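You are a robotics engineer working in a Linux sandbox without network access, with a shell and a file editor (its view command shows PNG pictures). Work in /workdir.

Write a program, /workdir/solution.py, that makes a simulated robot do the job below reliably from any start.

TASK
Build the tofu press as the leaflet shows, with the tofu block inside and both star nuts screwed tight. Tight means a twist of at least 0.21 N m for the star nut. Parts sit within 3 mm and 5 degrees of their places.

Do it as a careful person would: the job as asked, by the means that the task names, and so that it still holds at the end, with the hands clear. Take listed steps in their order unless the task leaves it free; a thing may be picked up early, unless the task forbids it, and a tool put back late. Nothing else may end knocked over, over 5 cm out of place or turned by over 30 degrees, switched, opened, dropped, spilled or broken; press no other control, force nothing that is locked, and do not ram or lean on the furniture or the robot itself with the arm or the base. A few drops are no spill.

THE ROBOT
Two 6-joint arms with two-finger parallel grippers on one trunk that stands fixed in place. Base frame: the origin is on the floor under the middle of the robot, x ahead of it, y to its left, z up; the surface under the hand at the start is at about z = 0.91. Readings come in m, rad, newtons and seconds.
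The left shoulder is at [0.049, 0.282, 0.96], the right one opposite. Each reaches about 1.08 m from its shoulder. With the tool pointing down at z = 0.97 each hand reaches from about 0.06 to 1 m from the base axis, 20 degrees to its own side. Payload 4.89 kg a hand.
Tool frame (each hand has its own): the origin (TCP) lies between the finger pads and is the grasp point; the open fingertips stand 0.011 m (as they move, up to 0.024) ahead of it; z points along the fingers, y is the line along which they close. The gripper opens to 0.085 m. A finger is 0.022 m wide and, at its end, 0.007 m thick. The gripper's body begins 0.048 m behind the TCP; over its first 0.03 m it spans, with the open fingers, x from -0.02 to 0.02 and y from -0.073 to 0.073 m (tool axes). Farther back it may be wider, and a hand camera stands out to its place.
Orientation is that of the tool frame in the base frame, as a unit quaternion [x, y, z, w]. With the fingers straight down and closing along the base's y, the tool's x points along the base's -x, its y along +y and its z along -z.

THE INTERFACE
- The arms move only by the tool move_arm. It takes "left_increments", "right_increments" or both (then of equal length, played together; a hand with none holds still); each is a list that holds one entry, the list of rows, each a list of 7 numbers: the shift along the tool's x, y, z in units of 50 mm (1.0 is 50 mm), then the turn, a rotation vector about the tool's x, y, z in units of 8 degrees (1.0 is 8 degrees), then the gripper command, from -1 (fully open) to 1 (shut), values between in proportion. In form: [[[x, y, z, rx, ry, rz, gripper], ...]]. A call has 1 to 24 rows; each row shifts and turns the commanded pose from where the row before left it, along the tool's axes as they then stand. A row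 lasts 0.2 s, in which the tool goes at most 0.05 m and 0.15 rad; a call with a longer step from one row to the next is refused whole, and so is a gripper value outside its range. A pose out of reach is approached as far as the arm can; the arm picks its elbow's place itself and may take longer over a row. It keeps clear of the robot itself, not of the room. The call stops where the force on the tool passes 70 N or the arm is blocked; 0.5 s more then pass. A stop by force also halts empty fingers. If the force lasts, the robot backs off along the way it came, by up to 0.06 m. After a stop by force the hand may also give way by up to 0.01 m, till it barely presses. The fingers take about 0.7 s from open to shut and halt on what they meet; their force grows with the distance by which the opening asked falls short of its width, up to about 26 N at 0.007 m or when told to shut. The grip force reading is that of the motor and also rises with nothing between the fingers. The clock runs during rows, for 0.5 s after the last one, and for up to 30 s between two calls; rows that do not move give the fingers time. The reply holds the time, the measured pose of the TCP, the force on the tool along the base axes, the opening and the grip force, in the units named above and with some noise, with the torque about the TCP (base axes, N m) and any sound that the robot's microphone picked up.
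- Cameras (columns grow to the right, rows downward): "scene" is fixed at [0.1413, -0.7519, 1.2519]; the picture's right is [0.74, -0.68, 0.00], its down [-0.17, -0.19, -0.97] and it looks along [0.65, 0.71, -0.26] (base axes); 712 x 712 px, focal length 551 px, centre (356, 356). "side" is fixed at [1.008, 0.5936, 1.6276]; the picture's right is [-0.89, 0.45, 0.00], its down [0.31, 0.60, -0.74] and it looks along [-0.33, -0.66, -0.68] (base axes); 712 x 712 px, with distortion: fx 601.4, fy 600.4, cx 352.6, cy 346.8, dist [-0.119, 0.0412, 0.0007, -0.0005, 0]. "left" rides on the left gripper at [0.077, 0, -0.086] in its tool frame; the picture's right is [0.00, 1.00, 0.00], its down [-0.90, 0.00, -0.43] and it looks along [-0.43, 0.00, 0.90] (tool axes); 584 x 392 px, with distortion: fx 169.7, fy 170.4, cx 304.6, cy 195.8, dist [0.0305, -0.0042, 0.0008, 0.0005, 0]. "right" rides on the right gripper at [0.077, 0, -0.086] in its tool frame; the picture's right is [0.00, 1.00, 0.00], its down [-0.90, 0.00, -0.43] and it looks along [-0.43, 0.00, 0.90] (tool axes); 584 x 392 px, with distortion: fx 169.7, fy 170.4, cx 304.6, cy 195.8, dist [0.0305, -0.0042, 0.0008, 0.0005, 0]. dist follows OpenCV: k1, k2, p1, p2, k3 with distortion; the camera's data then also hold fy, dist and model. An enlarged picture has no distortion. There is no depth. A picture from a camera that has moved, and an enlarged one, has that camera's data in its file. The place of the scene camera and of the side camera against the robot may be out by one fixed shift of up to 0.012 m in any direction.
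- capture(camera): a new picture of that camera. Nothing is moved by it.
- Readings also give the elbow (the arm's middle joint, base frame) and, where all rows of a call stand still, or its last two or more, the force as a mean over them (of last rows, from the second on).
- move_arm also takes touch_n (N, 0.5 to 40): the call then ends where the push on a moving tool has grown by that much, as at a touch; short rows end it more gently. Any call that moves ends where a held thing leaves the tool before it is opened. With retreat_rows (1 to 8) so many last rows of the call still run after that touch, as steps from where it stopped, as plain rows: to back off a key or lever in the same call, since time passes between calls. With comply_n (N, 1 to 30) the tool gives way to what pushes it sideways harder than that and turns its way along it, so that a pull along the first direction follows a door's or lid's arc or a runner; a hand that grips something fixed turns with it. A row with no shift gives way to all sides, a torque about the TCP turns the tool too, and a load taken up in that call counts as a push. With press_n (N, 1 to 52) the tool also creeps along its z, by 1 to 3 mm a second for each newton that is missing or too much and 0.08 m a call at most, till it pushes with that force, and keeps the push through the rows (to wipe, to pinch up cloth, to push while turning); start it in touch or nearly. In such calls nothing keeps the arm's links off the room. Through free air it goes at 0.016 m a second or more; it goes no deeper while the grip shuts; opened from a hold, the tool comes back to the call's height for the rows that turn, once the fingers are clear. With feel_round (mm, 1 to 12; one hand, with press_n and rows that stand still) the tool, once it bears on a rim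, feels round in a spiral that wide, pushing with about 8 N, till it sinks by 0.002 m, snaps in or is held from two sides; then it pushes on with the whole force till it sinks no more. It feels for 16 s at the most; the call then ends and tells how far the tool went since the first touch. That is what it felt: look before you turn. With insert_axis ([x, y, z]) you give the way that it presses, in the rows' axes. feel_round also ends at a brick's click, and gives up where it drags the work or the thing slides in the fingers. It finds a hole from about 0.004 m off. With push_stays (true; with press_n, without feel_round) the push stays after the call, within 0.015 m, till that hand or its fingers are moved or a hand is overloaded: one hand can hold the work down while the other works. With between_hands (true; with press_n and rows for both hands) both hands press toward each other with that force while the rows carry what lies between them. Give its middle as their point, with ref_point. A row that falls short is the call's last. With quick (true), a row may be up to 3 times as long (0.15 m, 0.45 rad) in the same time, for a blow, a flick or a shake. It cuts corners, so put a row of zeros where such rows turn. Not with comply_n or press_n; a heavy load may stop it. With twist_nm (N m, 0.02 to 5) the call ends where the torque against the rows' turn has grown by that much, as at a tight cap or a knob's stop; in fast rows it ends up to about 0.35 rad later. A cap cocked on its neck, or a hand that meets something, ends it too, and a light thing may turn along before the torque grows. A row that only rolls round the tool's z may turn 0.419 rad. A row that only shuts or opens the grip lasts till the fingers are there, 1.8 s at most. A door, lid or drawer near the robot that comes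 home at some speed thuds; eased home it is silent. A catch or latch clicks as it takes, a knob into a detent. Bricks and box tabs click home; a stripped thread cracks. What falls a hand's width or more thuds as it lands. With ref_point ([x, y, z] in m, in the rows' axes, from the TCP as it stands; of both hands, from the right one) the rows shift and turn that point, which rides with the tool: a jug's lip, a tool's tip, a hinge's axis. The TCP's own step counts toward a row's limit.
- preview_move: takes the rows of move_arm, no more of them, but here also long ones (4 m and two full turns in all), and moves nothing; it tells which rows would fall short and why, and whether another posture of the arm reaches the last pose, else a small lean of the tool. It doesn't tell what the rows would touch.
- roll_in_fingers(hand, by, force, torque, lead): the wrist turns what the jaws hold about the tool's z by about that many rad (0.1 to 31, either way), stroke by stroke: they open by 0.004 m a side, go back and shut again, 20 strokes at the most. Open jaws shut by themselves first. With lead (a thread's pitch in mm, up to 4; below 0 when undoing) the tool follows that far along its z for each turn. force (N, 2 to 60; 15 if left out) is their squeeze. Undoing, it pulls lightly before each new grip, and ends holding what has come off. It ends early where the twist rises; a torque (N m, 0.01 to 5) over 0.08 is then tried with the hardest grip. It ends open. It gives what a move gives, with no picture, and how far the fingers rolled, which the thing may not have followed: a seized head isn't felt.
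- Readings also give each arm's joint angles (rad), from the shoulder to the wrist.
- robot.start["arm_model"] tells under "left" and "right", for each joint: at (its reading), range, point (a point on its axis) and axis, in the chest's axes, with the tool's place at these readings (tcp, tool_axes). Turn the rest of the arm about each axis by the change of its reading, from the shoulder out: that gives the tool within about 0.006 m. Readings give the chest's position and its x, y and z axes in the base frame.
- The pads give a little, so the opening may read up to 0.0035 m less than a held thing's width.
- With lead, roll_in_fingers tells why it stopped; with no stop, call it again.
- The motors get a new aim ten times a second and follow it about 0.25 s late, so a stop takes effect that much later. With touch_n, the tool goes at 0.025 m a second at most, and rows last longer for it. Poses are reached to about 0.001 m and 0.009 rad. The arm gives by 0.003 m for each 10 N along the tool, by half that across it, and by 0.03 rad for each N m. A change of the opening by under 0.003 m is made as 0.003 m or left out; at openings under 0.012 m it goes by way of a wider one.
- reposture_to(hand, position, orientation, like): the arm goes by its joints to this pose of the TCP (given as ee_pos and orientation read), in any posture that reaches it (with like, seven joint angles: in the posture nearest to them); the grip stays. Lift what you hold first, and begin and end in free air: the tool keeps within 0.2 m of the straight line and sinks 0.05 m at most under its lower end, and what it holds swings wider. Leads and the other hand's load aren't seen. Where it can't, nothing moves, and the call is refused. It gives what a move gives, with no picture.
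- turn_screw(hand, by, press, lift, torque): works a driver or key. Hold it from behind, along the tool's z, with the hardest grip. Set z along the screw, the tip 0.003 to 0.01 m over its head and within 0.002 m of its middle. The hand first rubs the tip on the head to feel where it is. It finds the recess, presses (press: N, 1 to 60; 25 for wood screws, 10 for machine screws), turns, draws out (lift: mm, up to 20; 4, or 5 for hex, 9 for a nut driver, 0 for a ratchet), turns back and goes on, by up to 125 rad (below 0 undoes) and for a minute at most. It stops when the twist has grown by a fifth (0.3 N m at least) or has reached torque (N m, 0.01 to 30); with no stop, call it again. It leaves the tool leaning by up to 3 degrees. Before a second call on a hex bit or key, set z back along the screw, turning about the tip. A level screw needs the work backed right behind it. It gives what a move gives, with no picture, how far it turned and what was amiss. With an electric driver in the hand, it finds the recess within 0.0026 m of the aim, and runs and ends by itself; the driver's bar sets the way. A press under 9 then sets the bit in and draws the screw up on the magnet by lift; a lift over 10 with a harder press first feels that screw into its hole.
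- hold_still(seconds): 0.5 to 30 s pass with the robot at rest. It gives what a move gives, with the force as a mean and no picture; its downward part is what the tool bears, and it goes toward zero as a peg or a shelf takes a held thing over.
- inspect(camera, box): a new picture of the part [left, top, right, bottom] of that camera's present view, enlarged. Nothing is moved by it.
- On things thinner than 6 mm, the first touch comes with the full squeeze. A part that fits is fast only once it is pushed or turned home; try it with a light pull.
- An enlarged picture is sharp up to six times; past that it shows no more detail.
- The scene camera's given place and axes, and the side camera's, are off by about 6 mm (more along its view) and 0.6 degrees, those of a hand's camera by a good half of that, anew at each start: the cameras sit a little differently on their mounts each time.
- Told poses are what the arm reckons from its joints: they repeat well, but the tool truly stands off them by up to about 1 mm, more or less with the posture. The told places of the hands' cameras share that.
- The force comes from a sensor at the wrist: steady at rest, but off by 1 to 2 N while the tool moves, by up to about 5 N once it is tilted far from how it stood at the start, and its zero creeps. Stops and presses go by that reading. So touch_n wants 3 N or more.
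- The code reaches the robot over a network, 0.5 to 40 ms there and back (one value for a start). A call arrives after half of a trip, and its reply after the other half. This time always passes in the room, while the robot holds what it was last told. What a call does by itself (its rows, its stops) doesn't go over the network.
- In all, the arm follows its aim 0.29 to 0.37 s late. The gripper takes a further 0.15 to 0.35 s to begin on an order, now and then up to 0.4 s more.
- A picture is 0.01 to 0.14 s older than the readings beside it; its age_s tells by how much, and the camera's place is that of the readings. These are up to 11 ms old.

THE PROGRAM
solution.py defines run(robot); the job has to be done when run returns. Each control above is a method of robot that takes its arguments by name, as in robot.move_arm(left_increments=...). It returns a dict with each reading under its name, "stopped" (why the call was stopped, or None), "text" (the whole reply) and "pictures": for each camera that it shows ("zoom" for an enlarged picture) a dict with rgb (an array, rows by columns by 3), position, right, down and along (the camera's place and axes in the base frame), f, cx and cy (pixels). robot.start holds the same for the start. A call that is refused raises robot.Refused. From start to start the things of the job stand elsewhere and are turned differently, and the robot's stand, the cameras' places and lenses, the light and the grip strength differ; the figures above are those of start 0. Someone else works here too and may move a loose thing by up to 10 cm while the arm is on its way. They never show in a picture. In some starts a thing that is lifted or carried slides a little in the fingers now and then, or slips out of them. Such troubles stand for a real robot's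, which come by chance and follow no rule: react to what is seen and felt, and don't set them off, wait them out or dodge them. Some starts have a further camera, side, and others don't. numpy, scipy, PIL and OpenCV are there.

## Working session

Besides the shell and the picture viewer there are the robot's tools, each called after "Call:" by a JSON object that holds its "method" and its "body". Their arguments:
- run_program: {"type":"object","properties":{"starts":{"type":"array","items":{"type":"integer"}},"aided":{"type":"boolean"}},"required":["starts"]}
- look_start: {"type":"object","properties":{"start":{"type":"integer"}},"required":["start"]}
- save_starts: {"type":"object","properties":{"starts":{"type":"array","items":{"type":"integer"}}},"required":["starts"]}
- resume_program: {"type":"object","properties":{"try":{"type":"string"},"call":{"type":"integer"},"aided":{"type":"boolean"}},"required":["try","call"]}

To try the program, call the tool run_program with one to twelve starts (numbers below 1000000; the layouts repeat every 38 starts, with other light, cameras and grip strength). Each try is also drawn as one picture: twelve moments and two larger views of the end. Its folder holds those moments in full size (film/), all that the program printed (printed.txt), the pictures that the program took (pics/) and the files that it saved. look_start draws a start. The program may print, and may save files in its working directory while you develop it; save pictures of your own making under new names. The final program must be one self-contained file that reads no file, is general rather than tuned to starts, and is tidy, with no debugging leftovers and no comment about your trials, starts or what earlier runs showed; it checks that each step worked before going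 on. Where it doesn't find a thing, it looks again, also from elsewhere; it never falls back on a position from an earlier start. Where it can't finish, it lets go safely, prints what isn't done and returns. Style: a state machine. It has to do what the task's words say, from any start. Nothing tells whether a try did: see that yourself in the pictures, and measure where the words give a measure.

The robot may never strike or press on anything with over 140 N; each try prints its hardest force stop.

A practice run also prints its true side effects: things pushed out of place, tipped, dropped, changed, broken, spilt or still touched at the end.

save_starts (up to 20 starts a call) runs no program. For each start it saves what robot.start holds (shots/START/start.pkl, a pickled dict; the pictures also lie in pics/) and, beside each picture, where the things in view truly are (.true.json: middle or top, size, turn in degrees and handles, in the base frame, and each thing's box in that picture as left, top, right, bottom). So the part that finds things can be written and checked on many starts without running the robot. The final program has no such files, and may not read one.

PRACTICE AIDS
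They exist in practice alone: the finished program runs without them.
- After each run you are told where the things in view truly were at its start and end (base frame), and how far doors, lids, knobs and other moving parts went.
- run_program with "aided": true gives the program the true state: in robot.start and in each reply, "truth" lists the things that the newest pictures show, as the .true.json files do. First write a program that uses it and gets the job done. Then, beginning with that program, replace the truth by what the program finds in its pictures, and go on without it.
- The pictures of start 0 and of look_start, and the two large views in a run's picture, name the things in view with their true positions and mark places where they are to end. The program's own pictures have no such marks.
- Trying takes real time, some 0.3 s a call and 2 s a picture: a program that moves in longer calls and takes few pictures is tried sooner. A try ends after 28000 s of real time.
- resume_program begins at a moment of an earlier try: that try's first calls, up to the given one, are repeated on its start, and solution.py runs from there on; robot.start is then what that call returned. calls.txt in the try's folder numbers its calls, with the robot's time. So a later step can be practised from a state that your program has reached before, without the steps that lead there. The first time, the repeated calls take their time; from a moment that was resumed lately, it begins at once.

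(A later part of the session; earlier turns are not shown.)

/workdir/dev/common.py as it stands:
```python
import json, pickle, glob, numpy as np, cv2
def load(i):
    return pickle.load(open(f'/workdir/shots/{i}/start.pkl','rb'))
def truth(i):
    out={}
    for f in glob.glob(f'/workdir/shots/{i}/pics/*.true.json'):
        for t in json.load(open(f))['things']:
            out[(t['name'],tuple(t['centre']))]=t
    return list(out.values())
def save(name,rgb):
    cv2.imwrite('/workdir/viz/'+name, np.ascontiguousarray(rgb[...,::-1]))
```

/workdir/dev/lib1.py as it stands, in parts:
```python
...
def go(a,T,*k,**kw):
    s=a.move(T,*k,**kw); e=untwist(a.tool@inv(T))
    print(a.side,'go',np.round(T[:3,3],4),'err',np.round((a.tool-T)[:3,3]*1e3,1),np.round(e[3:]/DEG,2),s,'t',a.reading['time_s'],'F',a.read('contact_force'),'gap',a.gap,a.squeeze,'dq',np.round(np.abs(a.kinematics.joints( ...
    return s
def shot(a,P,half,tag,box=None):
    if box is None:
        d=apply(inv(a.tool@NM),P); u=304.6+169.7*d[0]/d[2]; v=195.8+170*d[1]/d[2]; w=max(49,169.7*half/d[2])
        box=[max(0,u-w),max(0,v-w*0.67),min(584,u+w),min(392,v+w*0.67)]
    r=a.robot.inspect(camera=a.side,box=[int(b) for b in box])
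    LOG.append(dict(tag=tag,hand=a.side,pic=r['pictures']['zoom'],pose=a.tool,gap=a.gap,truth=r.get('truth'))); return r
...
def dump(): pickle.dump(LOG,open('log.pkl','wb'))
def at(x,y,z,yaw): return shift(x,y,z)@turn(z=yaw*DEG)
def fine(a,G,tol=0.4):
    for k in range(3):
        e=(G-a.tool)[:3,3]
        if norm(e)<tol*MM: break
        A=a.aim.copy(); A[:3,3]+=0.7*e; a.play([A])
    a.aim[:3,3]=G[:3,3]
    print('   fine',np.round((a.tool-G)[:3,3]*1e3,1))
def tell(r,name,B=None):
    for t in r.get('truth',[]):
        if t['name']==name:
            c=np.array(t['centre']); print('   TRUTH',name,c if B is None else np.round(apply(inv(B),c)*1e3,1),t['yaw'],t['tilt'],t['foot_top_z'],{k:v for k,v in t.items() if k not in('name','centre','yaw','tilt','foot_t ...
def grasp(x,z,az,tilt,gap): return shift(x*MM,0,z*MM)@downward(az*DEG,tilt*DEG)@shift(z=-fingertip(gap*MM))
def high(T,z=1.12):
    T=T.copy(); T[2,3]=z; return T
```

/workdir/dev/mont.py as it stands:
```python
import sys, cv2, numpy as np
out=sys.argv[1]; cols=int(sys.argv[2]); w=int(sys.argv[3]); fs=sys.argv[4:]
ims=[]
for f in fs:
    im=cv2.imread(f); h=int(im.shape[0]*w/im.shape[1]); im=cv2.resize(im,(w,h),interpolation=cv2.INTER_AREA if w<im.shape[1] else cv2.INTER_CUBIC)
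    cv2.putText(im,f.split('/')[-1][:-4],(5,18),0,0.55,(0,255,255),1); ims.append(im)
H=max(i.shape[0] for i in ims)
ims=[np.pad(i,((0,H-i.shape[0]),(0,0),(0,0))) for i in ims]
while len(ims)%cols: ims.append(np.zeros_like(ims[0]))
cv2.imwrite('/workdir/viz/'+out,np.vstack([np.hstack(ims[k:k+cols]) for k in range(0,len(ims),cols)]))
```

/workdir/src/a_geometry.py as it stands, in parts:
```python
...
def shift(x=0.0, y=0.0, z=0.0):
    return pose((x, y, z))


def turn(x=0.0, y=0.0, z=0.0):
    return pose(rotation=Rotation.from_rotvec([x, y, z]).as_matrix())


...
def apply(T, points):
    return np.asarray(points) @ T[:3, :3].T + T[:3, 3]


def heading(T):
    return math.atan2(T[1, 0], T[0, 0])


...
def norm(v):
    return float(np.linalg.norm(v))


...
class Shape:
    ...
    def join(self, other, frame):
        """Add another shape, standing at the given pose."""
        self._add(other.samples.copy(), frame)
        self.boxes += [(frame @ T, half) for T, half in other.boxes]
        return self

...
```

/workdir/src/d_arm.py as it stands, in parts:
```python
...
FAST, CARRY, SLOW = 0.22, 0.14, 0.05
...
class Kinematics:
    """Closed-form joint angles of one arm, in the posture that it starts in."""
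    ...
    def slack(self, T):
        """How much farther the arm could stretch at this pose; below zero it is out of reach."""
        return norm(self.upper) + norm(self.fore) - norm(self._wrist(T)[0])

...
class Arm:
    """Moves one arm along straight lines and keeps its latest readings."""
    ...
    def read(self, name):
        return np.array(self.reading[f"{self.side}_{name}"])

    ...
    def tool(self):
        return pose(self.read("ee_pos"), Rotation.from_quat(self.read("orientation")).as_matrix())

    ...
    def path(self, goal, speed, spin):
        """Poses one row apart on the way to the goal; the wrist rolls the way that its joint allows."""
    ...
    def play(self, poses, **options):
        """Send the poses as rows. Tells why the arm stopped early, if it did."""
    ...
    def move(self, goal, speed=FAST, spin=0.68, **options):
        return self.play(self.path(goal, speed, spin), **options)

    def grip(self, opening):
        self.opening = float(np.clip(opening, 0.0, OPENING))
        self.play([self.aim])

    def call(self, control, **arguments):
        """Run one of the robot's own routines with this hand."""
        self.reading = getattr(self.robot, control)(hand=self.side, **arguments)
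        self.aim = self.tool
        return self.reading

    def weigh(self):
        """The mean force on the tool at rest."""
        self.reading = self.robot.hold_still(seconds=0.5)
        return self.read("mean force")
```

View /workdir/viz/m.png

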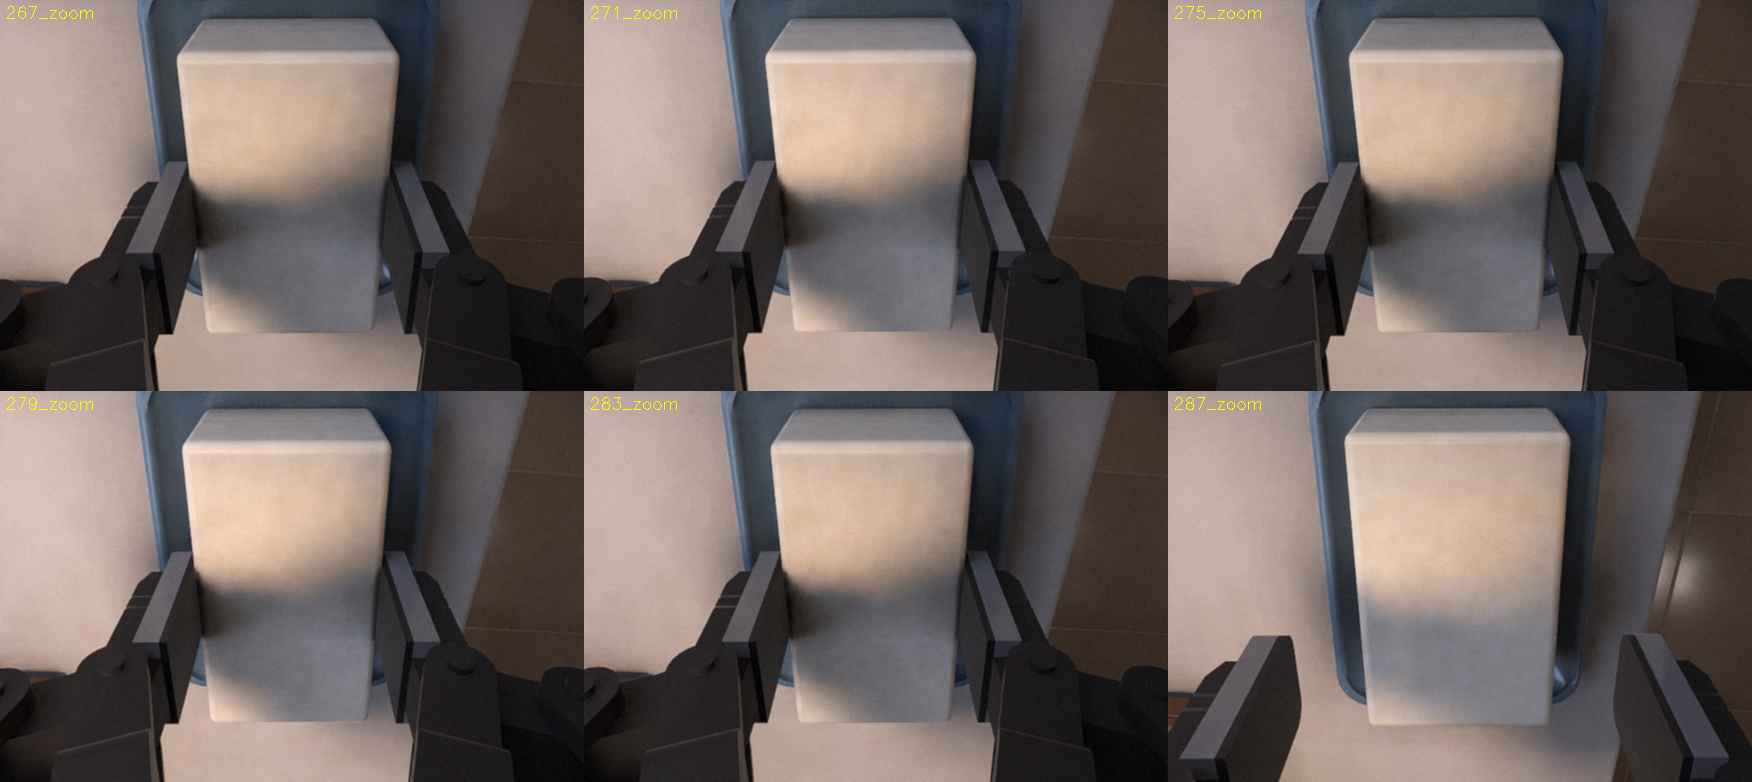

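```bash
cd /workdir; cat > solution.py <<'EOF'
import sys; sys.path.insert(0,'/workdir/dev')
from lib1 import *
B=at(.6082,-.0138,.91,45.82)
def txt(a): print('   TEXT',{k:v for k,v in a.reading.items() if not k.startswith(('left','right','chest','text','pictures','truth'))})
def st(a): print('  t',a.reading['time_s'],'tool',np.round(apply(inv(B),a.tool[:3,3])*1e3,1),round(heading(a.tool)/DEG,1),'gap',a.gap,a.squeeze,'F',a.read('contact_force'),'M',a.read('wrist_torque'),'q6',a.read('joint angles')[-1])
def near(r,P):
    t=min([t for t in r['truth'] if t['name']=='star nut'],key=lambda t:norm(np.array(t['centre'])-P[:3,3])); return at(*t['centre'][:2],.91,t['yaw'])
def run(robot):
    L,R=Arm(robot,'left'),Arm(robot,'right')
    L.opening=L.gap; R.opening=R.gap
    P=at(.291,-.166,.91,150); G=grasp(0,9,30,0,30)
    go(R,high(P@G)); R.grip(.05); go(R,shift(z=.04)@P@G); r=shot(R,P[:3,3]+[0,0,.02],.15,'nut pre'); P=near(r,P)
    go(R,shift(z=.04)@P@G); r=shot(R,P[:3,3]+[0,0,.02],.05,'nut pre'); P=near(r,P)
    go(R,P@G,SLOW); fine(R,P@G); R.grip(0); print('grip',R.gap,R.squeeze)
    go(R,high(P@G),CARRY); shot(R,R.tool[:3,3],.05,'nut held')
    Q=B@shift(-.086,0,.114)@turn(z=math.pi/2); go(R,high(Q@G),CARRY); H=shift(z=.004)@Q@G; go(R,H,CARRY); fine(R,H)
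    r=shot(R,R.tool[:3,3],.05,'nut hover'); tell(r,'star nut',B); st(R)
    R.play([R.aim]*8,press_n=6); txt(R); st(R)
    r=shot(R,R.tool[:3,3],.05,'nut touch'); tell(r,'star nut',B)
    R.call('roll_in_fingers',by=6.0,lead=1.25,torque=0.25); txt(R); st(R)
    r=shot(R,R.tool[:3,3],.05,'nut roll'); tell(r,'star nut',B)
    R.call('roll_in_fingers',by=31.0,lead=1.25,torque=0.25); txt(R); st(R)
    r=shot(R,R.tool[:3,3],.05,'nut roll'); tell(r,'star nut',B)
    R.call('roll_in_fingers',by=31.0,lead=1.25,torque=0.25); txt(R); st(R)
    r=shot(R,R.tool[:3,3],.05,'nut roll'); tell(r,'star nut',B); tell(r,'press base')
    dump()
EOF
```

```text
(no output)
```

Call:
{"method": "resume_program", "body": {"try": "010_start33", "call": 217, "aided": true}}

```text
start 33: the program ran to its end; ended at 493 s after 25 calls; force stops 0; side effects: none; picture: runs/013_start33/film.png
truly, at the start (base frame, m): press base middle [0.608, -0.014, 0.967], turned 46.0 degrees; long mould board middle [0.755, 0.133, 0.943], turned -133.0 degrees; short mould board middle [0.691, 0.194, 0.94], turned -133.0 degrees; long mould board middle [0.787, 0.103, 0.943], turned -133.0 degrees; short mould board middle [0.723, 0.164, 0.94], turned -133.0 degrees; drain grid middle [0.391, -0.247, 0.914], turned -151.0 degrees; tofu block middle [0.395, -0.04, 0.931], turned -131.0 degrees; pressing lid middle [0.462, -0.141, 0.926], turned -37.0 degrees; press bar middle [0.515, 0.108, 0.917], turned -135.0 degrees; star nut middle [0.357, -0.146, 0.921], turned 142.0 degrees; star nut middle [0.291, -0.166, 0.921], turned 150.0 degrees; trivet middle [0.566, -0.325, 0.919], turned -135.0 degrees; measuring jug middle [0.728, -0.162, 0.982], turned -105.0 degrees;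 tofu dish middle [0.395, -0.04, 0.915], turned -131.0 degrees; press leaflet middle [0.803, -0.423, 1.043], turned -135.0 degrees
truly, at the end (base frame, m): press base middle [0.607, -0.014, 0.967], turned 45.0 degrees; long mould board middle [0.631, -0.038, 0.952], turned -134.0 degrees; short mould board middle [0.643, 0.021, 0.958], turned 136.0 degrees; long mould board middle [0.584, 0.01, 0.955], turned -135.0 degrees; short mould board middle [0.572, -0.05, 0.955], turned 136.0 degrees; tofu block middle [0.395, -0.04, 0.931], turned -131.0 degrees; pressing lid middle [0.607, -0.013, 0.955], turned 45.0 degrees; press bar middle [0.606, -0.014, 1.011], turned -135.0 degrees; star nut middle [0.357, -0.146, 0.921], turned 142.0 degrees; star nut middle [0.547, -0.075, 1.029], turned -171.0 degrees; tofu dish middle [0.395, -0.04, 0.915], turned -131.0 degrees; measuring jug middle [0.728, -0.162, 0.982], turned -105.0 degrees; kitchen scale tare button middle [0.777, 0.008, 0.929], slid to -0.0 (shut 0.0, open 0.002); trivet middle [0.566, -0.325, 0.919], turned -135.0 degrees; board rack middle [0.739, 0.149, 0.917], turned -133.0 degrees; kitchen scale middle [0.877, -0.014, 0.919], turned -135.0 degrees
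truly, parts that move: kitchen scale tare button slides from 0 (shut) to 2 (open) mm: -0 at the start, -0 to -0 on the way, -0 at the end
ht go [ 0.291  -0.166   0.9827] err [-0.6 -0.6  0.3] [-0.    0.11  0.34] None t 329.8 F [ 0.9 -0.1  0.2] gap 0.0501 0.2 dq 0.002 slack 0.475
right go [ 0.288  -0.113   0.9827] err [-0.8 -0.6 -0.2] [-0.23 -0.12 -0.17] None t 331.2 F [ 0.8 -0.3 -0.6] gap 0.0501 0.0 dq 0.001 slack 0.447
right go [ 0.288  -0.113   0.9427] err [-0.6 -0.4 -0. ] [-0.11 -0.   -0.17] None t 333.3 F [ 0.7 -0.5  0.4] gap 0.0501 0.1 dq 0.002 slack 0.475
   fine [-0.7 -0.3  0.1]
grip 0.0297 33.9
right go [ 0.288 -0.113  1.12 ] err [ 0.  -0.3  0. ] [-0.11 -0.   -0.05] None t 340.2 F [ 1.5 -0.1 -0.7] gap 0.0297 34.2 dq 0.001 slack 0.339
right go [ 0.5483 -0.0755  1.12  ] err [ 0.   0.1 -0.7] [0.01 0.11 0.17] None t 343.3 F [ 0.6 -0.3 -0.1] gap 0.0297 33.8 dq 0.001 slack 0.189
right go [ 0.5483 -0.0755  1.0607] err [-0.1 -0.  -0.5] [0.01 0.11 0.17] None t 344.9 F [-0.3  0.9 -0.5] gap 0.0297 34.0 dq 0.001 slack 0.225
   fine [ 0.  -0.  -0.3]
   TRUTH star nut [-269.9   88.    11. ] 142.0 0 [0.91, 0.933] {}
   TRUTH star nut [-85.8   0.5 129. ] 136.0 1 [1.027, 1.051] {}
  t 345.7 tool [-86.   -0.  150.4] 166.0 gap 0.0297 33.7 F [-0.2  0.7 -0.4] M [-0.1  -0.01  0.02] q6 0.632
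   TEXT {'stopped': None, 'time_s': 348.0}
  t 348.0 tool [-86.4   0.1 146.8] 166.0 gap 0.0297 33.7 F [-0.6 -1.   6.9] M [0.07 0.07 0.01] q6 0.632
   TRUTH star nut [-269.9   88.    11. ] 142.0 0 [0.91, 0.933] {}
   TRUTH star nut [-86.6  -0.2 125. ] 136.0 0 [1.024, 1.047] {}
   TEXT {'stopped': None, 'time_s': 377.8, 'fingers rolled': 6.004, 'strokes': 4}
  t 377.8 tool [-85.6  -0.7 146.2] -177.9 gap 0.0448 0.1 F [-0.1 -0.5  0.5] M [0.06 0.   0.  ] q6 0.346
   TRUTH star nut [-269.9   88.    11. ] 142.0 0 [0.91, 0.933] {}
   TRUTH star nut [-85.8   0.5 124. ] 152.0 0 [1.023, 1.046] {}
   TEXT {'stopped': None, 'time_s': 446.2, 'fingers rolled': 17.977, 'strokes': 7}
  t 446.2 tool [-86.8   0.9 144.9] 52.0 gap 0.0448 0.0 F [ 0.8 -0.3  0.2] M [0.03 0.13 0.02] q6 2.621
   TRUTH star nut [-269.9   88.    11. ] 142.0 0 [0.91, 0.933] {}
   TRUTH star nut [-86.5   1.2 121. ] -158.0 0 [1.019, 1.042] {}
   TEXT {'stopped': 'the twist at the wrist rose to the torque asked for', 'time_s': 493.1, 'fingers rolled': 6.301, 'strokes': 5}
  t 493.1 tool [-86.7   0.7 144.1] -140.4 gap 0.0448 0.1 F [0.2 0.2 0.6] M [-0.02  0.04  0.  ] q6 -0.3
   TRUTH star nut [-269.9   88.    11. ] 142.0 0 [0.91, 0.933] {}
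   TRUTH star nut [-86.5   1.2 119. ] -171.0 0 [1.018, 1.041] {}
   TRUTH press base [ 0.607 -0.014  0.967] 45.0 0 [0.91, 1.024] {}
```

```bash
cd /workdir; python3 dev/mont.py m.png 3 584 $(ls runs/013_start33/pics/*zoom.png | tail -8)
```

```text
(no output)
```

View /workdir/viz/m.png

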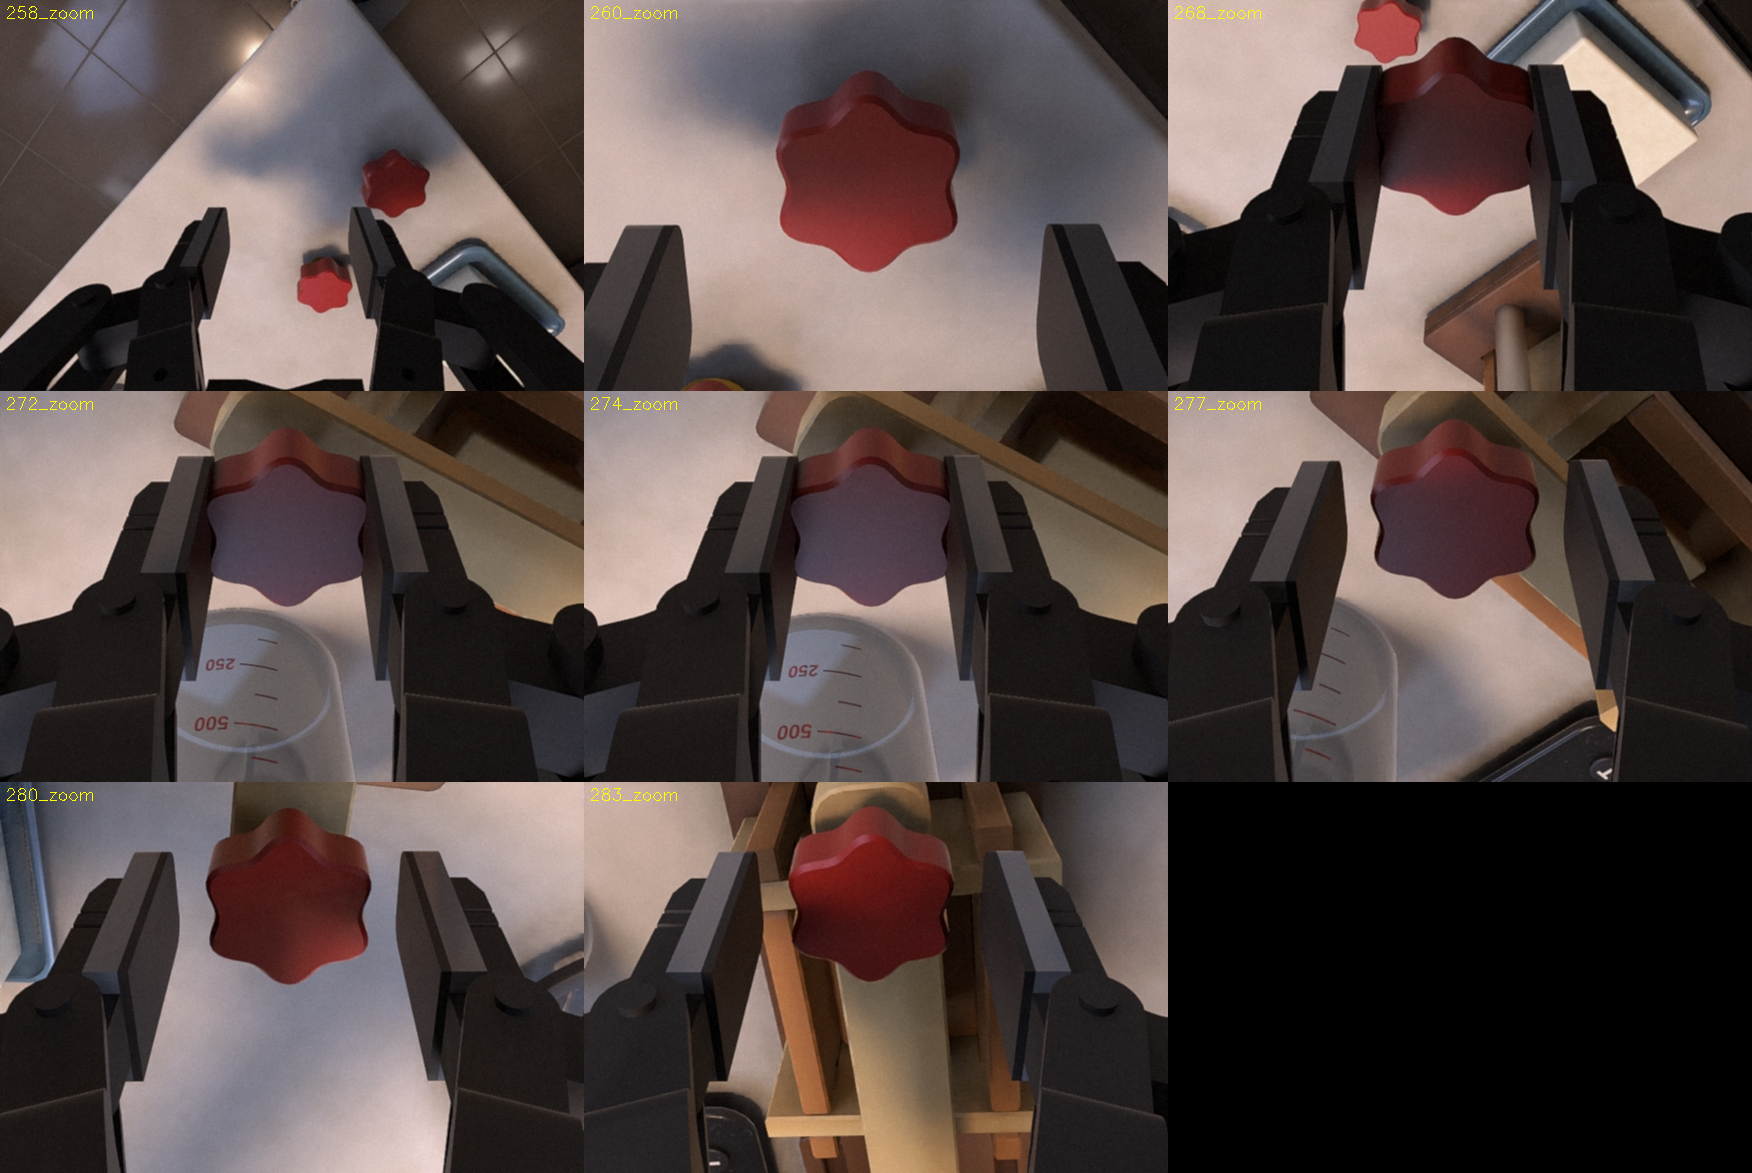

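```bash
cd /workdir; tail -2 runs/013_start33/calls.txt; cat > solution.py <<'EOF'
import sys; sys.path.insert(0,'/workdir/dev')
from lib1 import *
B=at(.6082,-.0138,.91,45.82)
def txt(a): print('   TEXT',{k:v for k,v in a.reading.items() if not k.startswith(('left','right','chest','text','pictures','truth'))})
def st(a): print('  t',a.reading['time_s'],'tool',np.round(apply(inv(B),a.tool[:3,3])*1e3,1),round(heading(a.tool)/DEG,1),'gap',a.gap,a.squeeze,'F',a.read('contact_force'),'M',a.read('wrist_torque'),'q6',a.read('joint angles')[-1])
def run(robot):
    L,R=Arm(robot,'left'),Arm(robot,'right')
    L.opening=L.gap; R.opening=R.gap
    R.weigh(); st(R); print(R.reading['text'])
    R.grip(0); R.weigh(); st(R)
    for k in range(16):
        R.play([R.aim@turn(z=1.5*DEG)]); R.weigh(); st(R)
        if k%4==3: r=shot(R,R.tool[:3,3],.1,'nut roll'); tell(r,'star nut',B); tell(r,'press base'); txt(R)
    R.grip(.045)
EOF
cat > dev/reach2.py <<'EOF'
import sys; sys.path[:0]=['src','dev']
from lib1 import *
from common import *
for i in range(38):
    s=load(i); K={a:Kinematics(s['arm_model'][a],np.array(s['chest position'])) for a in('left','right')}
    T=truth(i); b=[t for t in T if t['name']=='press base'][0]; B=at(*b['centre'][:2],.91,(b['yaw']+90)%180-90)
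    far=max([t for t in T if t['name']=='long mould board'],key=lambda t:norm(np.array(t['centre'][:2])-[.049,.282]))
    P=at(*far['centre'][:2],.915,far['yaw']%180)
    out=f"{i:2d} base {B[0,3]:.3f} {B[1,3]:.3f} {heading(B)/DEG:.0f} far {P[0,3]:.3f} {P[1,3]:.3f} {heading(P)/DEG:.0f}"
    for a in K:
        out+=f" |{a[0]} "+' '.join(f"{K[a].slack(shift(z=.015)@P@grasp(x,40,0,t,10))*1e3:4.0f}" for x,t in((0,0),(-20,20),(-20,35),(-30,50)))
    out+=' || post'
    for a in K:
        Q=B@shift(.086,0,.119); az=math.atan2(*(Q[:2,3]-K[a].point[0][:2])[::-1])
        out+=f" |{a[0]} "+' '.join(f"{K[a].slack(shift(*Q[:3,3])@grasp(0,9,az/DEG+d,t,30))*1e3:4.0f}" for t,d in((0,0),(20,60),(20,-60)))
    print(out)
EOF
python3 dev/reach2.py
```

```text
241 493.1 s roll_in_fingers
242 493.2 s inspect
 0 base 0.752 -0.055 38 far 0.942 0.081 37 |l  -63   -2   31   59 |r -130  -14   48  105 || post |l  -16   35   33 |r  -14   35   37
 1 base 0.690 0.046 40 far 0.865 0.176 27 |l   36  120  166  204 |r -118   -3   59  113 || post |l   78  130  126 |r  -16   32   35
 2 base 0.720 0.055 42 far 0.886 0.200 32 |l   23  102  146  182 |r -148  -32   30   85 || post |l   60  111  108 |r  -43    5    8
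 3 base 0.757 -0.072 41 far 0.953 0.090 46 |l  -70  -24    2   23 |r -143  -32   29   83 || post |l  -24   28   25 |r  -10   39   41
 4 base 0.789 0.041 35 far 0.962 0.210 44 |l  -45   17   52   80 |r -213  -99  -38   17 || post |l  -12   39   36 |r  -90  -41  -39
 5 base 0.746 0.095 33 far 0.951 0.221 35 |l  -32   46   88  123 |r -210  -95  -33   22 || post |l   40   92   89 |r  -85  -37  -34
 6 base 0.723 0.045 46 far 0.886 0.209 30 |l   25  109  154  192 |r -153  -38   24   78 || post |l   59  110  107 |r  -39    9   12
 7 base 0.707 0.060 44 far 0.933 0.229 62 |l  -14   17   34   48 |r -201  -97  -40   11 || post |l   75  126  123 |r  -36   12   15
 8 base 0.797 0.036 46 far 0.999 0.220 51 |l  -78  -25    3   27 |r -248 -138  -78  -26 || post |l   -7   44   42 |r  -91  -43  -41
 9 base 0.625 0.039 46 far 0.785 0.198 49 |l  114  161  187  209 |r  -70   45  109  166 || post |l  136  188  183 |r   35   84   87
10 base 0.737 0.009 47 far 0.929 0.148 24 |l  -30   57  104  143 |r -153  -38   23   77 || post |l   35   86   83 |r  -31   18   21
11 base 0.665 0.074 38 far 0.857 0.252 66 |l   61   85   98  108 |r -157  -53    4   56 || post |l  107  159  155 |r  -14   34   37
12 base 0.716 0.088 44 far 0.897 0.256 42 |l   25   94  133  164 |r -189  -74  -12   44 || post |l   76  128  124 |r  -59  -10   -8
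13 base 0.713 0.085 44 far 0.936 0.227 32 |l  -17   66  111  148 |r -202  -87  -26   29 || post |l   78  130  126 |r  -55   -6   -4
14 base 0.772 -0.039 53 far 0.991 0.163 64 |l  -83  -62  -51  -42 |r -211 -113  -60  -12 || post |l   -5   46   43 |r  -32   17   19
15 base 0.777 -0.095 42 far 0.940 0.049 32 |l  -73   -6   30   59 |r -113    3   66  123 || post |l  -49    2   -1 |r  -16   33   35
16 base 0.668 -0.013 46 far 0.845 0.159 35 |l   49  118  157  188 |r  -92   24   88  144 || post |l   80  132  128 |r   33   81   85
17 base 0.725 -0.089 52 far 0.923 0.041 46 |l  -61  -21    1   19 |r  -95   16   77  132 || post |l    8   60   57 |r   28   76   80
18 base 0.767 0.056 48 far 0.980 0.229 71 |l  -58  -44  -37  -32 |r -238 -145  -93  -47 || post |l   28   79   76 |r  -78  -29  -27
19 base 0.745 0.145 34 far 0.928 0.280 36 |l   -0   82  126  163 |r -227 -112  -51    4 || post |l   57  108  105 |r -113  -64  -62
20 base 0.759 -0.047 48 far 0.957 0.089 34 |l  -74   -6   30   61 |r -146  -31   32   88 || post |l   -5   46   44 |r  -20   28   31
21 base 0.808 0.113 47 far 0.955 0.253 45 |l  -30   35   71  101 |r -232 -118  -57   -2 || post |l    8   60   57 |r -141  -92  -90
22 base 0.641 0.021 41 far 0.823 0.167 53 |l   71  108  128  145 |r  -80   32   94  150 || post |l  109  161  157 |r   33   82   85
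23 base 0.668 0.086 39 far 0.828 0.221 40 |l   81  149  186  217 |r -116    0   63  120 || post |l  110  162  157 |r  -23   25   28
24 base 0.738 0.036 45 far 0.944 0.127 48 |l  -50   -4   21   43 |r -154  -43   18   72 || post |l   41   93   90 |r  -46    3    5
25 base 0.647 0.053 39 far 0.819 0.202 50 |l   84  131  157  179 |r  -98   16   79  136 || post |l  114  167  162 |r   11   59   62
26 base 0.740 0.013 42 far 0.930 0.164 30 |l  -27   53   97  133 |r -162  -46   15   71 || post |l   27   79   76 |r  -36   12   15
27 base 0.673 0.019 41 far 0.872 0.180 50 |l   31   76  102  123 |r -125  -12   49  105 || post |l   83  135  131 |r   11   60   63
28 base 0.752 0.156 39 far 0.948 0.316 43 |l  -14   61  102  135 |r -264 -149  -88  -34 || post |l   59  111  107 |r -125  -76  -74
29 base 0.722 0.091 46 far 0.965 0.218 39 |l  -46   25   64   97 |r -220 -105  -43   12 || post |l   74  126  123 |r  -65  -16  -14
30 base 0.705 -0.107 50 far 0.932 0.075 60 |l  -56  -40  -31  -25 |r -119  -19   37   87 || post |l   12   64   61 |r   51   99  102
31 base 0.636 -0.051 46 far 0.828 0.109 33 |l   48  114  151  181 |r  -51   66  130  187 || post |l   87  139  135 |r   76  124  128
32 base 0.713 0.048 45 far 0.889 0.189 42 |l   18   80  114  142 |r -144  -28   34   90 || post |l   67  118  115 |r  -34   15   17
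33 base 0.608 -0.014 46 far 0.787 0.103 47 |l   81  119  141  159 |r  -16   99  163  222 || post |l  126  178  173 |r   77  125  129
34 base 0.701 -0.093 47 far 0.912 0.043 42 |l  -50   -4   22   44 |r  -87   26   89  145 || post |l   18   70   66 |r   46   94   98
35 base 0.745 0.088 49 far 0.950 0.225 43 |l  -31   35   71  101 |r -212  -97  -36   19 || post |l   58  110  106 |r  -79  -30  -28
36 base 0.769 0.062 46 far 0.945 0.190 45 |l  -34   25   57   83 |r -188  -74  -13   42 || post |l   26   77   74 |r  -83  -35  -32
37 base 0.748 -0.075 48 far 0.965 0.135 67 |l  -67  -56  -51  -48 |r -176  -82  -29   17 || post |l   -9   43   40 |r    1   50   53
```

Call:
{"method": "resume_program", "body": {"try": "013_start33", "call": 242, "aided": true}}

```text
start 33: the program ran to its end; ended at 528 s after 40 calls; force stops 0; side effects: none; picture: runs/014_start33/film.png
truly, at the start (base frame, m): press base middle [0.608, -0.014, 0.967], turned 46.0 degrees; long mould board middle [0.755, 0.133, 0.943], turned -133.0 degrees; short mould board middle [0.691, 0.194, 0.94], turned -133.0 degrees; long mould board middle [0.787, 0.103, 0.943], turned -133.0 degrees; short mould board middle [0.723, 0.164, 0.94], turned -133.0 degrees; drain grid middle [0.391, -0.247, 0.914], turned -151.0 degrees; tofu block middle [0.395, -0.04, 0.931], turned -131.0 degrees; pressing lid middle [0.462, -0.141, 0.926], turned -37.0 degrees; press bar middle [0.515, 0.108, 0.917], turned -135.0 degrees; star nut middle [0.357, -0.146, 0.921], turned 142.0 degrees; star nut middle [0.291, -0.166, 0.921], turned 150.0 degrees; trivet middle [0.566, -0.325, 0.919], turned -135.0 degrees; measuring jug middle [0.728, -0.162, 0.982], turned -105.0 degrees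; tofu dish middle [0.395, -0.04, 0.915], turned -131.0 degrees; press leaflet middle [0.803, -0.423, 1.043], turned -135.0 degrees
truly, at the end (base frame, m): press base middle [0.619, -0.029, 0.967], turned 32.0 degrees; long mould board middle [0.637, -0.058, 0.952], turned -147.0 degrees; short mould board middle [0.662, -0.003, 0.958], turned 123.0 degrees; long mould board middle [0.601, -0.001, 0.955], turned -148.0 degrees; short mould board middle [0.576, -0.056, 0.955], turned 123.0 degrees; tofu block middle [0.395, -0.04, 0.931], turned -131.0 degrees; pressing lid middle [0.618, -0.029, 0.955], turned 32.0 degrees; press bar middle [0.618, -0.029, 1.011], turned -148.0 degrees; star nut middle [0.357, -0.146, 0.921], turned 142.0 degrees; star nut middle [0.546, -0.075, 1.029], turned 166.0 degrees; tofu dish middle [0.395, -0.04, 0.915], turned -131.0 degrees; measuring jug middle [0.728, -0.162, 0.982], turned -105.0 degrees; kitchen scale tare button middle [0.777, 0.008, 0.929], slid to -0.0 (shut 0.0, open 0.002); trivet middle [0.566, -0.325, 0.919], turned -135.0 degrees; board rack middle [0.739, 0.149, 0.917], turned -133.0 degrees; kitchen scale middle [0.877, -0.014, 0.919], turned -135.0 degrees
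truly, parts that move: kitchen scale tare button slides from 0 (shut) to 2 (open) mm: -0 at the start, -0 to -0 on the way, -0 at the end
03 34.3 F [-0.6  0.9  1.1] M [0.07 0.11 0.21] q6 -0.258
  t 502.2 tool [-86.8   1.3 144.2] -144.6 gap 0.03 33.6 F [0.3 1.7 0.3] M [-0.22  0.41  0.18] q6 -0.227
  t 504.0 tool [-86.8   0.8 144.2] -146.0 gap 0.0297 34.1 F [-1.6  0.9  0.8] M [ 0.17 -0.08  0.2 ] q6 -0.204
   TRUTH star nut [-269.9   88.    11. ] 142.0 0 [0.91, 0.933] {}
   TRUTH star nut [-87.2   2.  119. ] -176.0 0 [1.018, 1.041] {}
   TRUTH press base [ 0.608 -0.015  0.967] 44.0 0 [0.91, 1.025] {}
   TEXT {'stopped': None, 'time_s': 504.0}
  t 505.9 tool [-87.1   1.1 144.2] -147.4 gap 0.0297 33.7 F [-3.5 -0.7  2.5] M [0.07 0.21 0.14] q6 -0.18
  t 507.7 tool [-86.8   0.9 144.2] -149.1 gap 0.0297 33.7 F [-1.1  1.5  0.1] M [-0.05  0.05  0.19] q6 -0.15
  t 509.5 tool [-86.8   1.1 144.2] -150.5 gap 0.0297 34.1 F [-1.4 -1.4  1.8] M [0.1  0.38 0.11] q6 -0.126
  t 511.4 tool [-87.3   0.8 144.3] -151.9 gap 0.0297 33.4 F [-0.8  1.7  0.6] M [-0.2   0.28  0.27] q6 -0.101
   TRUTH star nut [-269.9   88.    11. ] 142.0 0 [0.91, 0.933] {}
   TRUTH star nut [-88.    1.3 119. ] 178.0 0 [1.018, 1.041] {}
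   TRUTH press base [ 0.611 -0.019  0.967] 41.0 0 [0.91, 1.024] {}
   TEXT {'stopped': None, 'time_s': 511.4}
  t 513.2 tool [-87.1   0.8 144.3] -153.3 gap 0.0297 33.6 F [-1.1  1.4  0.4] M [ 0.08 -0.13  0.21] q6 -0.077
  t 515.3 tool [-87.5   1.  144.3] -155.2 gap 0.03 33.6 F [-3.3 -0.8  1.9] M [-0.01 -0.31  0.09] q6 -0.044
  t 517.1 tool [-87.2   1.5 144.4] -156.3 gap 0.03 33.5 F [-1.7  1.9  0.2] M [-0.07  0.15  0.2 ] q6 -0.023
  t 519.0 tool [-86.7   1.1 144.3] -158.2 gap 0.03 33.4 F [1.9 1.4 0.3] M [-0.24 -0.03  0.11] q6 0.009
   TRUTH star nut [-269.9   88.    11. ] 142.0 0 [0.91, 0.933] {}
   TRUTH star nut [-86.5   1.2 119. ] 172.0 0 [1.018, 1.041] {}
   TRUTH press base [ 0.615 -0.024  0.967] 37.0 0 [0.91, 1.025] {}
   TEXT {'stopped': None, 'time_s': 519.0}
  t 520.8 tool [-87.1   1.4 144.2] -159.4 gap 0.03 33.5 F [0.8 1.6 0.6] M [-0.14 -0.01  0.17] q6 0.03
  t 522.6 tool [-87.5   0.6 144.2] -161.2 gap 0.03 33.4 F [-4.2 -0.2  1.9] M [-0.15  0.14  0.15] q6 0.059
  t 524.5 tool [-86.8   0.9 144.3] -162.3 gap 0.03 33.6 F [-5.   0.3  2.7] M [ 0.18 -0.15  0.28] q6 0.08
  t 526.3 tool [-87.1   1.1 144.3] -164.0 gap 0.03 33.6 F [-4.3 -0.1  2.5] M [0.04 0.06 0.23] q6 0.112
   TRUTH star nut [-269.9   88.    11. ] 142.0 0 [0.91, 0.933] {}
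   TRUTH star nut [-87.2   2.  119. ] 166.0 0 [1.018, 1.041] {}
   TRUTH press base [ 0.618 -0.029  0.967] 32.0 0 [0.91, 1.024] {}
   TEXT {'stopped': None, 'time_s': 526.3}
```

```bash
cd /workdir; cat runs/014_start33/printed.txt | cut -c1-220; head -26 runs/009_start33/calls.txt | tail -14; python3 dev/mont.py m.png 6 292 $(for i in 0 1 3 4 5 7 8 9 11 12 14 15 17 18 19 21 22 24 27 28 30 31 35 37; do echo shots/$i/pics/000_right.png; done)
```

```text
  t 494.2 tool [-86.5   1.  144.2] -140.4 gap 0.0448 0.1 F [0.2 0.3 0.5] M [-0.04  0.05  0.01] q6 -0.3
time_s: 494.2
left_ee_pos: [0.3593, 0.6198, 1.2501]
left_orientation: [-0.001, 1.0, -0.001, 0.002]
left_contact_force: [0.7, 0.3, -0.8]
left_mean force: [0.77, 0.0, -0.68]
left_wrist_torque: [-0.04, 0.11, 0.01]
left_finger_gap: 0.0361
left_gripper_force: 0.0
left_joint angles: [-0.974, -0.328, 0.0, 1.562, 1.236, 1.567, -0.972]
left_elbow: [-0.0111, 0.303, 1.3621]
right_ee_pos: [0.5472, -0.0752, 1.0542]
right_orientation: [-0.339, 0.941, -0.001, 0.003]
right_contact_force: [0.2, 0.3, 0.5]
right_mean force: [0.13, 0.2, 0.48]
right_wrist_torque: [-0.04, 0.05, 0.01]
right_finger_gap: 0.0448
right_gripper_force: 0.1
right_joint angles: [0.389, 0.229, 0.0, 1.545, 1.777, 1.573, -0.3]
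right_elbow: [0.1459, -0.377, 1.374]
chest position: [-0.0, 0.0, 0.96]
chest axes: [[1.0, 0.0, 0.0], [0.0, 1.0, 0.0], [0.0, 0.0, 1.0]]
  t 496.6 tool [-86.5   1.  144.3] -140.5 gap 0.03 34.1 F [0.8 0.4 0.5] M [-0.07 -0.03  0.  ] q6 -0.3
  t 498.5 tool [-86.5   1.  144.3] -141.6 gap 0.03 33.6 F [-2.6  0.4  2.1] M [-0.01  0.03  0.2 ] q6 -0.281
  t 500.3 tool [-86.6   1.3 144.3] -142.8 gap 0.03 34.3 F [-0.6  0.9  1.1] M [0.07 0.11 0.21] q6 -0.258
  t 502.2 tool [-86.8   1.3 144.2] -144.6 gap 0.03 33.6 F [0.3 1.7 0.3] M [-0.22  0.41  0.18] q6 -0.227
  t 504.0 tool [-86.8   0.8 144.2] -146.0 gap 0.0297 34.1 F [-1.6  0.9  0.8] M [ 0.17 -0.08  0.2 ] q6 -0.204
   TRUTH star nut [-269.9   88.    11. ] 142.0 0 [0.91, 0.933] {}
   TRUTH star nut [-87.2   2.  119. ] -176.0 0 [1.018, 1.041] {}
   TRUTH press base [ 0.608 -0.015  0.967] 44.0 0 [0.91, 1.025] {}
   TEXT {'stopped': None, 'time_s': 504.0}
  t 505.9 tool [-87.1   1.1 144.2] -147.4 gap 0.0297 33.7 F [-3.5 -0.7  2.5] M [0.07 0.21 0.14] q6 -0.18
  t 507.7 tool [-86.8   0.9 144.2] -149.1 gap 0.0297 33.7 F [-1.1  1.5  0.1] M [-0.05  0.05  0.19] q6 -0.15
  t 509.5 tool [-86.8   1.1 144.2] -150.5 gap 0.0297 34.1 F [-1.4 -1.4  1.8] M [0.1  0.38 0.11] q6 -0.126
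  t 511.4 tool [-87.3   0.8 144.3] -151.9 gap 0.0297 33.4 F [-0.8  1.7  0.6] M [-0.2   0.28  0.27] q6 -0.101
   TRUTH star nut [-269.9   88.    11. ] 142.0 0 [0.91, 0.933] {}
   TRUTH star nut [-88.    1.3 119. ] 178.0 0 [1.018, 1.041] {}
   TRUTH press base [ 0.611 -0.019  0.967] 41.0 0 [0.91, 1.024] {}
   TEXT {'stopped': None, 'time_s': 511.4}
  t 513.2 tool [-87.1   0.8 144.3] -153.3 gap 0.0297 33.6 F [-1.1  1.4  0.4] M [ 0.08 -0.13  0.21] q6 -0.077
  t 515.3 tool [-87.5   1.  144.3] -155.2 gap 0.03 33.6 F [-3.3 -0.8  1.9] M [-0.01 -0.31  0.09] q6 -0.044
  t 517.1 tool [-87.2   1.5 144.4] -156.3 gap 0.03 33.5 F [-1.7  1.9  0.2] M [-0.07  0.15  0.2 ] q6 -0.023
  t 519.0 tool [-86.7   1.1 144.3] -158.2 gap 0.03 33.4 F [1.9 1.4 0.3] M [-0.24 -0.03  0.11] q6 0.009
   TRUTH star nut [-269.9   88.    11. ] 142.0 0 [0.91, 0.933] {}
   TRUTH star nut [-86.5   1.2 119. ] 172.0 0 [1.018, 1.041] {}
   TRUTH press base [ 0.615 -0.024  0.967] 37.0 0 [0.91, 1.025] {}
   TEXT {'stopped': None, 'time_s': 519.0}
  t 520.8 tool [-87.1   1.4 144.2] -159.4 gap 0.03 33.5 F [0.8 1.6 0.6] M [-0.14 -0.01  0.17] q6 0.03
  t 522.6 tool [-87.5   0.6 144.2] -161.2 gap 0.03 33.4 F [-4.2 -0.2  1.9] M [-0.15  0.14  0.15] q6 0.059
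  t 524.5 tool [-86.8   0.9 144.3] -162.3 gap 0.03 33.6 F [-5.   0.3  2.7] M [ 0.18 -0.15  0.28] q6 0.08
  t 526.3 tool [-87.1   1.1 144.3] -164.0 gap 0.03 33.6 F [-4.3 -0.1  2.5] M [0.04 0.06 0.23] q6 0.112
   TRUTH star nut [-269.9   88.    11. ] 142.0 0 [0.91, 0.933] {}
   TRUTH star nut [-87.2   2.  119. ] 166.0 0 [1.018, 1.041] {}
   TRUTH press base [ 0.618 -0.029  0.967] 32.0 0 [0.91, 1.024] {}
   TEXT {'stopped': None, 'time_s': 526.3}
13 20.5 s move_arm
14 21.6 s hold_still
15 23.6 s move_arm
16 23.6 s inspect
17 26.2 s move_arm
18 28.3 s move_arm
19 28.3 s inspect
20 30.1 s move_arm
21 31.1 s hold_still
22 32.8 s move_arm
23 35.0 s move_arm
24 35.0 s inspect
25 40.5 s move_arm
26 41.5 s move_arm
```

View /workdir/viz/m.png

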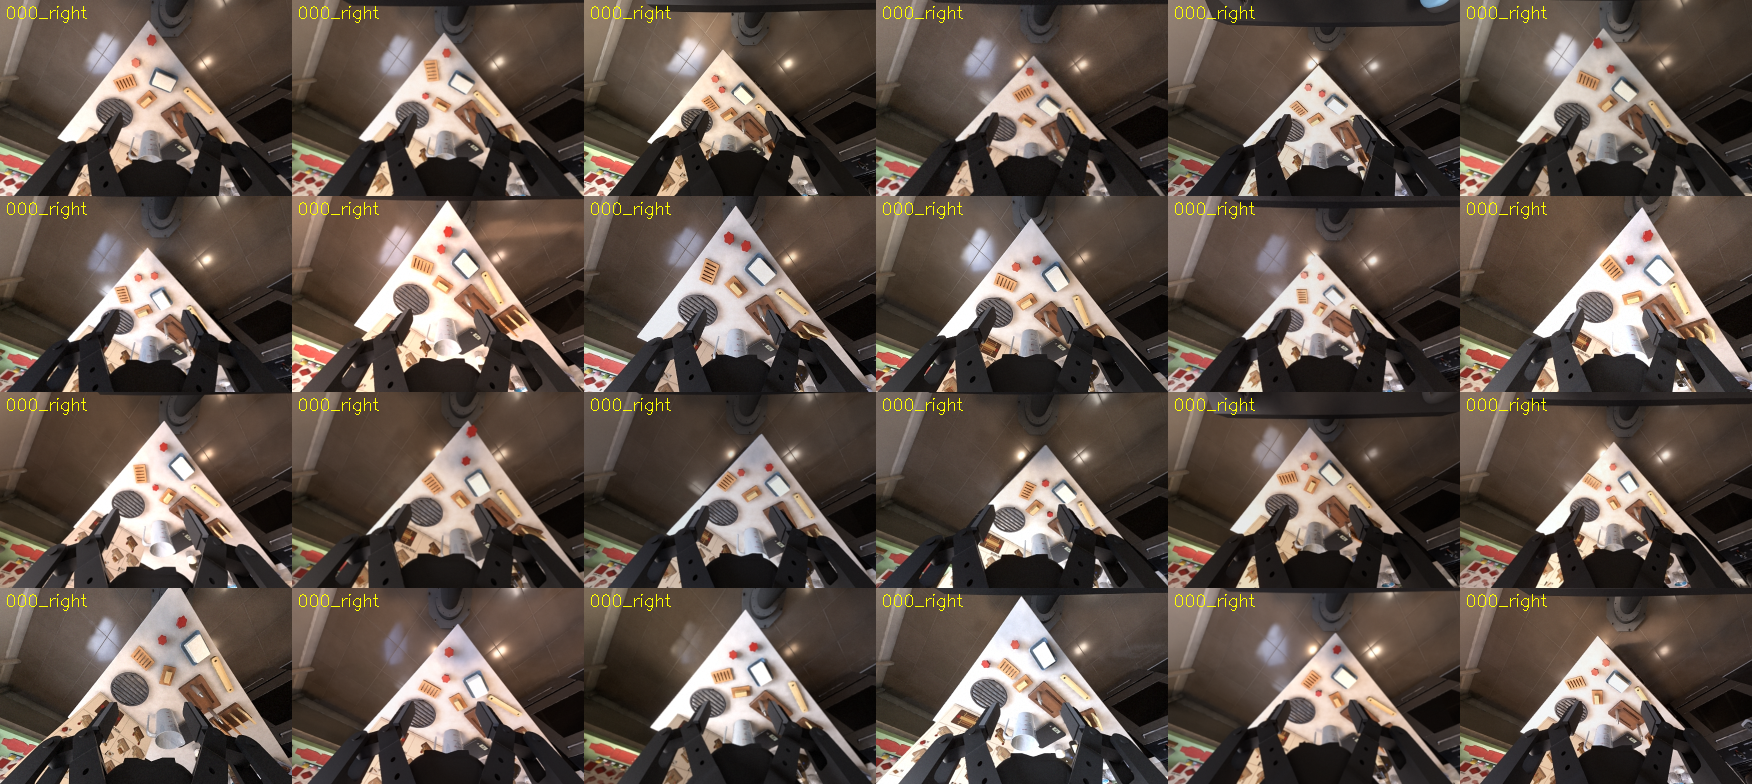

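```bash
cd /workdir; cat > solution.py <<'EOF'
import sys; sys.path.insert(0,'/workdir/dev')
from lib1 import *
B=at(.6082,-.0138,.91,45.82)
def txt(a): print('   TEXT',{k:v for k,v in a.reading.items() if not k.startswith(('left','right','chest','text','pictures','truth'))})
def st(a): print('  t',a.reading['time_s'],'tool',np.round(apply(inv(B),a.tool[:3,3])*1e3,1),round(heading(a.tool)/DEG,1),'gap',a.gap,a.squeeze,'F',a.read('contact_force'),'M',a.read('wrist_torque'),'q6',a.read('joint angles')[-1],a.reading['stopped'],a.reading.get('sound'))
def run(robot):
    L,R=Arm(robot,'left'),Arm(robot,'right')
    L.opening=L.gap; R.opening=R.gap
    R.grip(0); R.weigh(); st(R)
    R.move(R.aim@shift(z=.008),0.01); st(R)
    for k in range(24):
        R.play([R.aim@turn(z=2*DEG)]);  st(R)
        if k%6==5: r=shot(R,R.tool[:3,3],.1,'nut roll'); tell(r,'star nut',B); tell(r,'press base'); txt(R)
    for k in range(18):
        R.play([R.aim@turn(z=-2*DEG)]);  st(R)
        if k%6==5: r=shot(R,R.tool[:3,3],.1,'nut roll'); tell(r,'star nut',B); tell(r,'press base'); txt(R)
    R.grip(.045)
EOF
```

```text
(no output)
```

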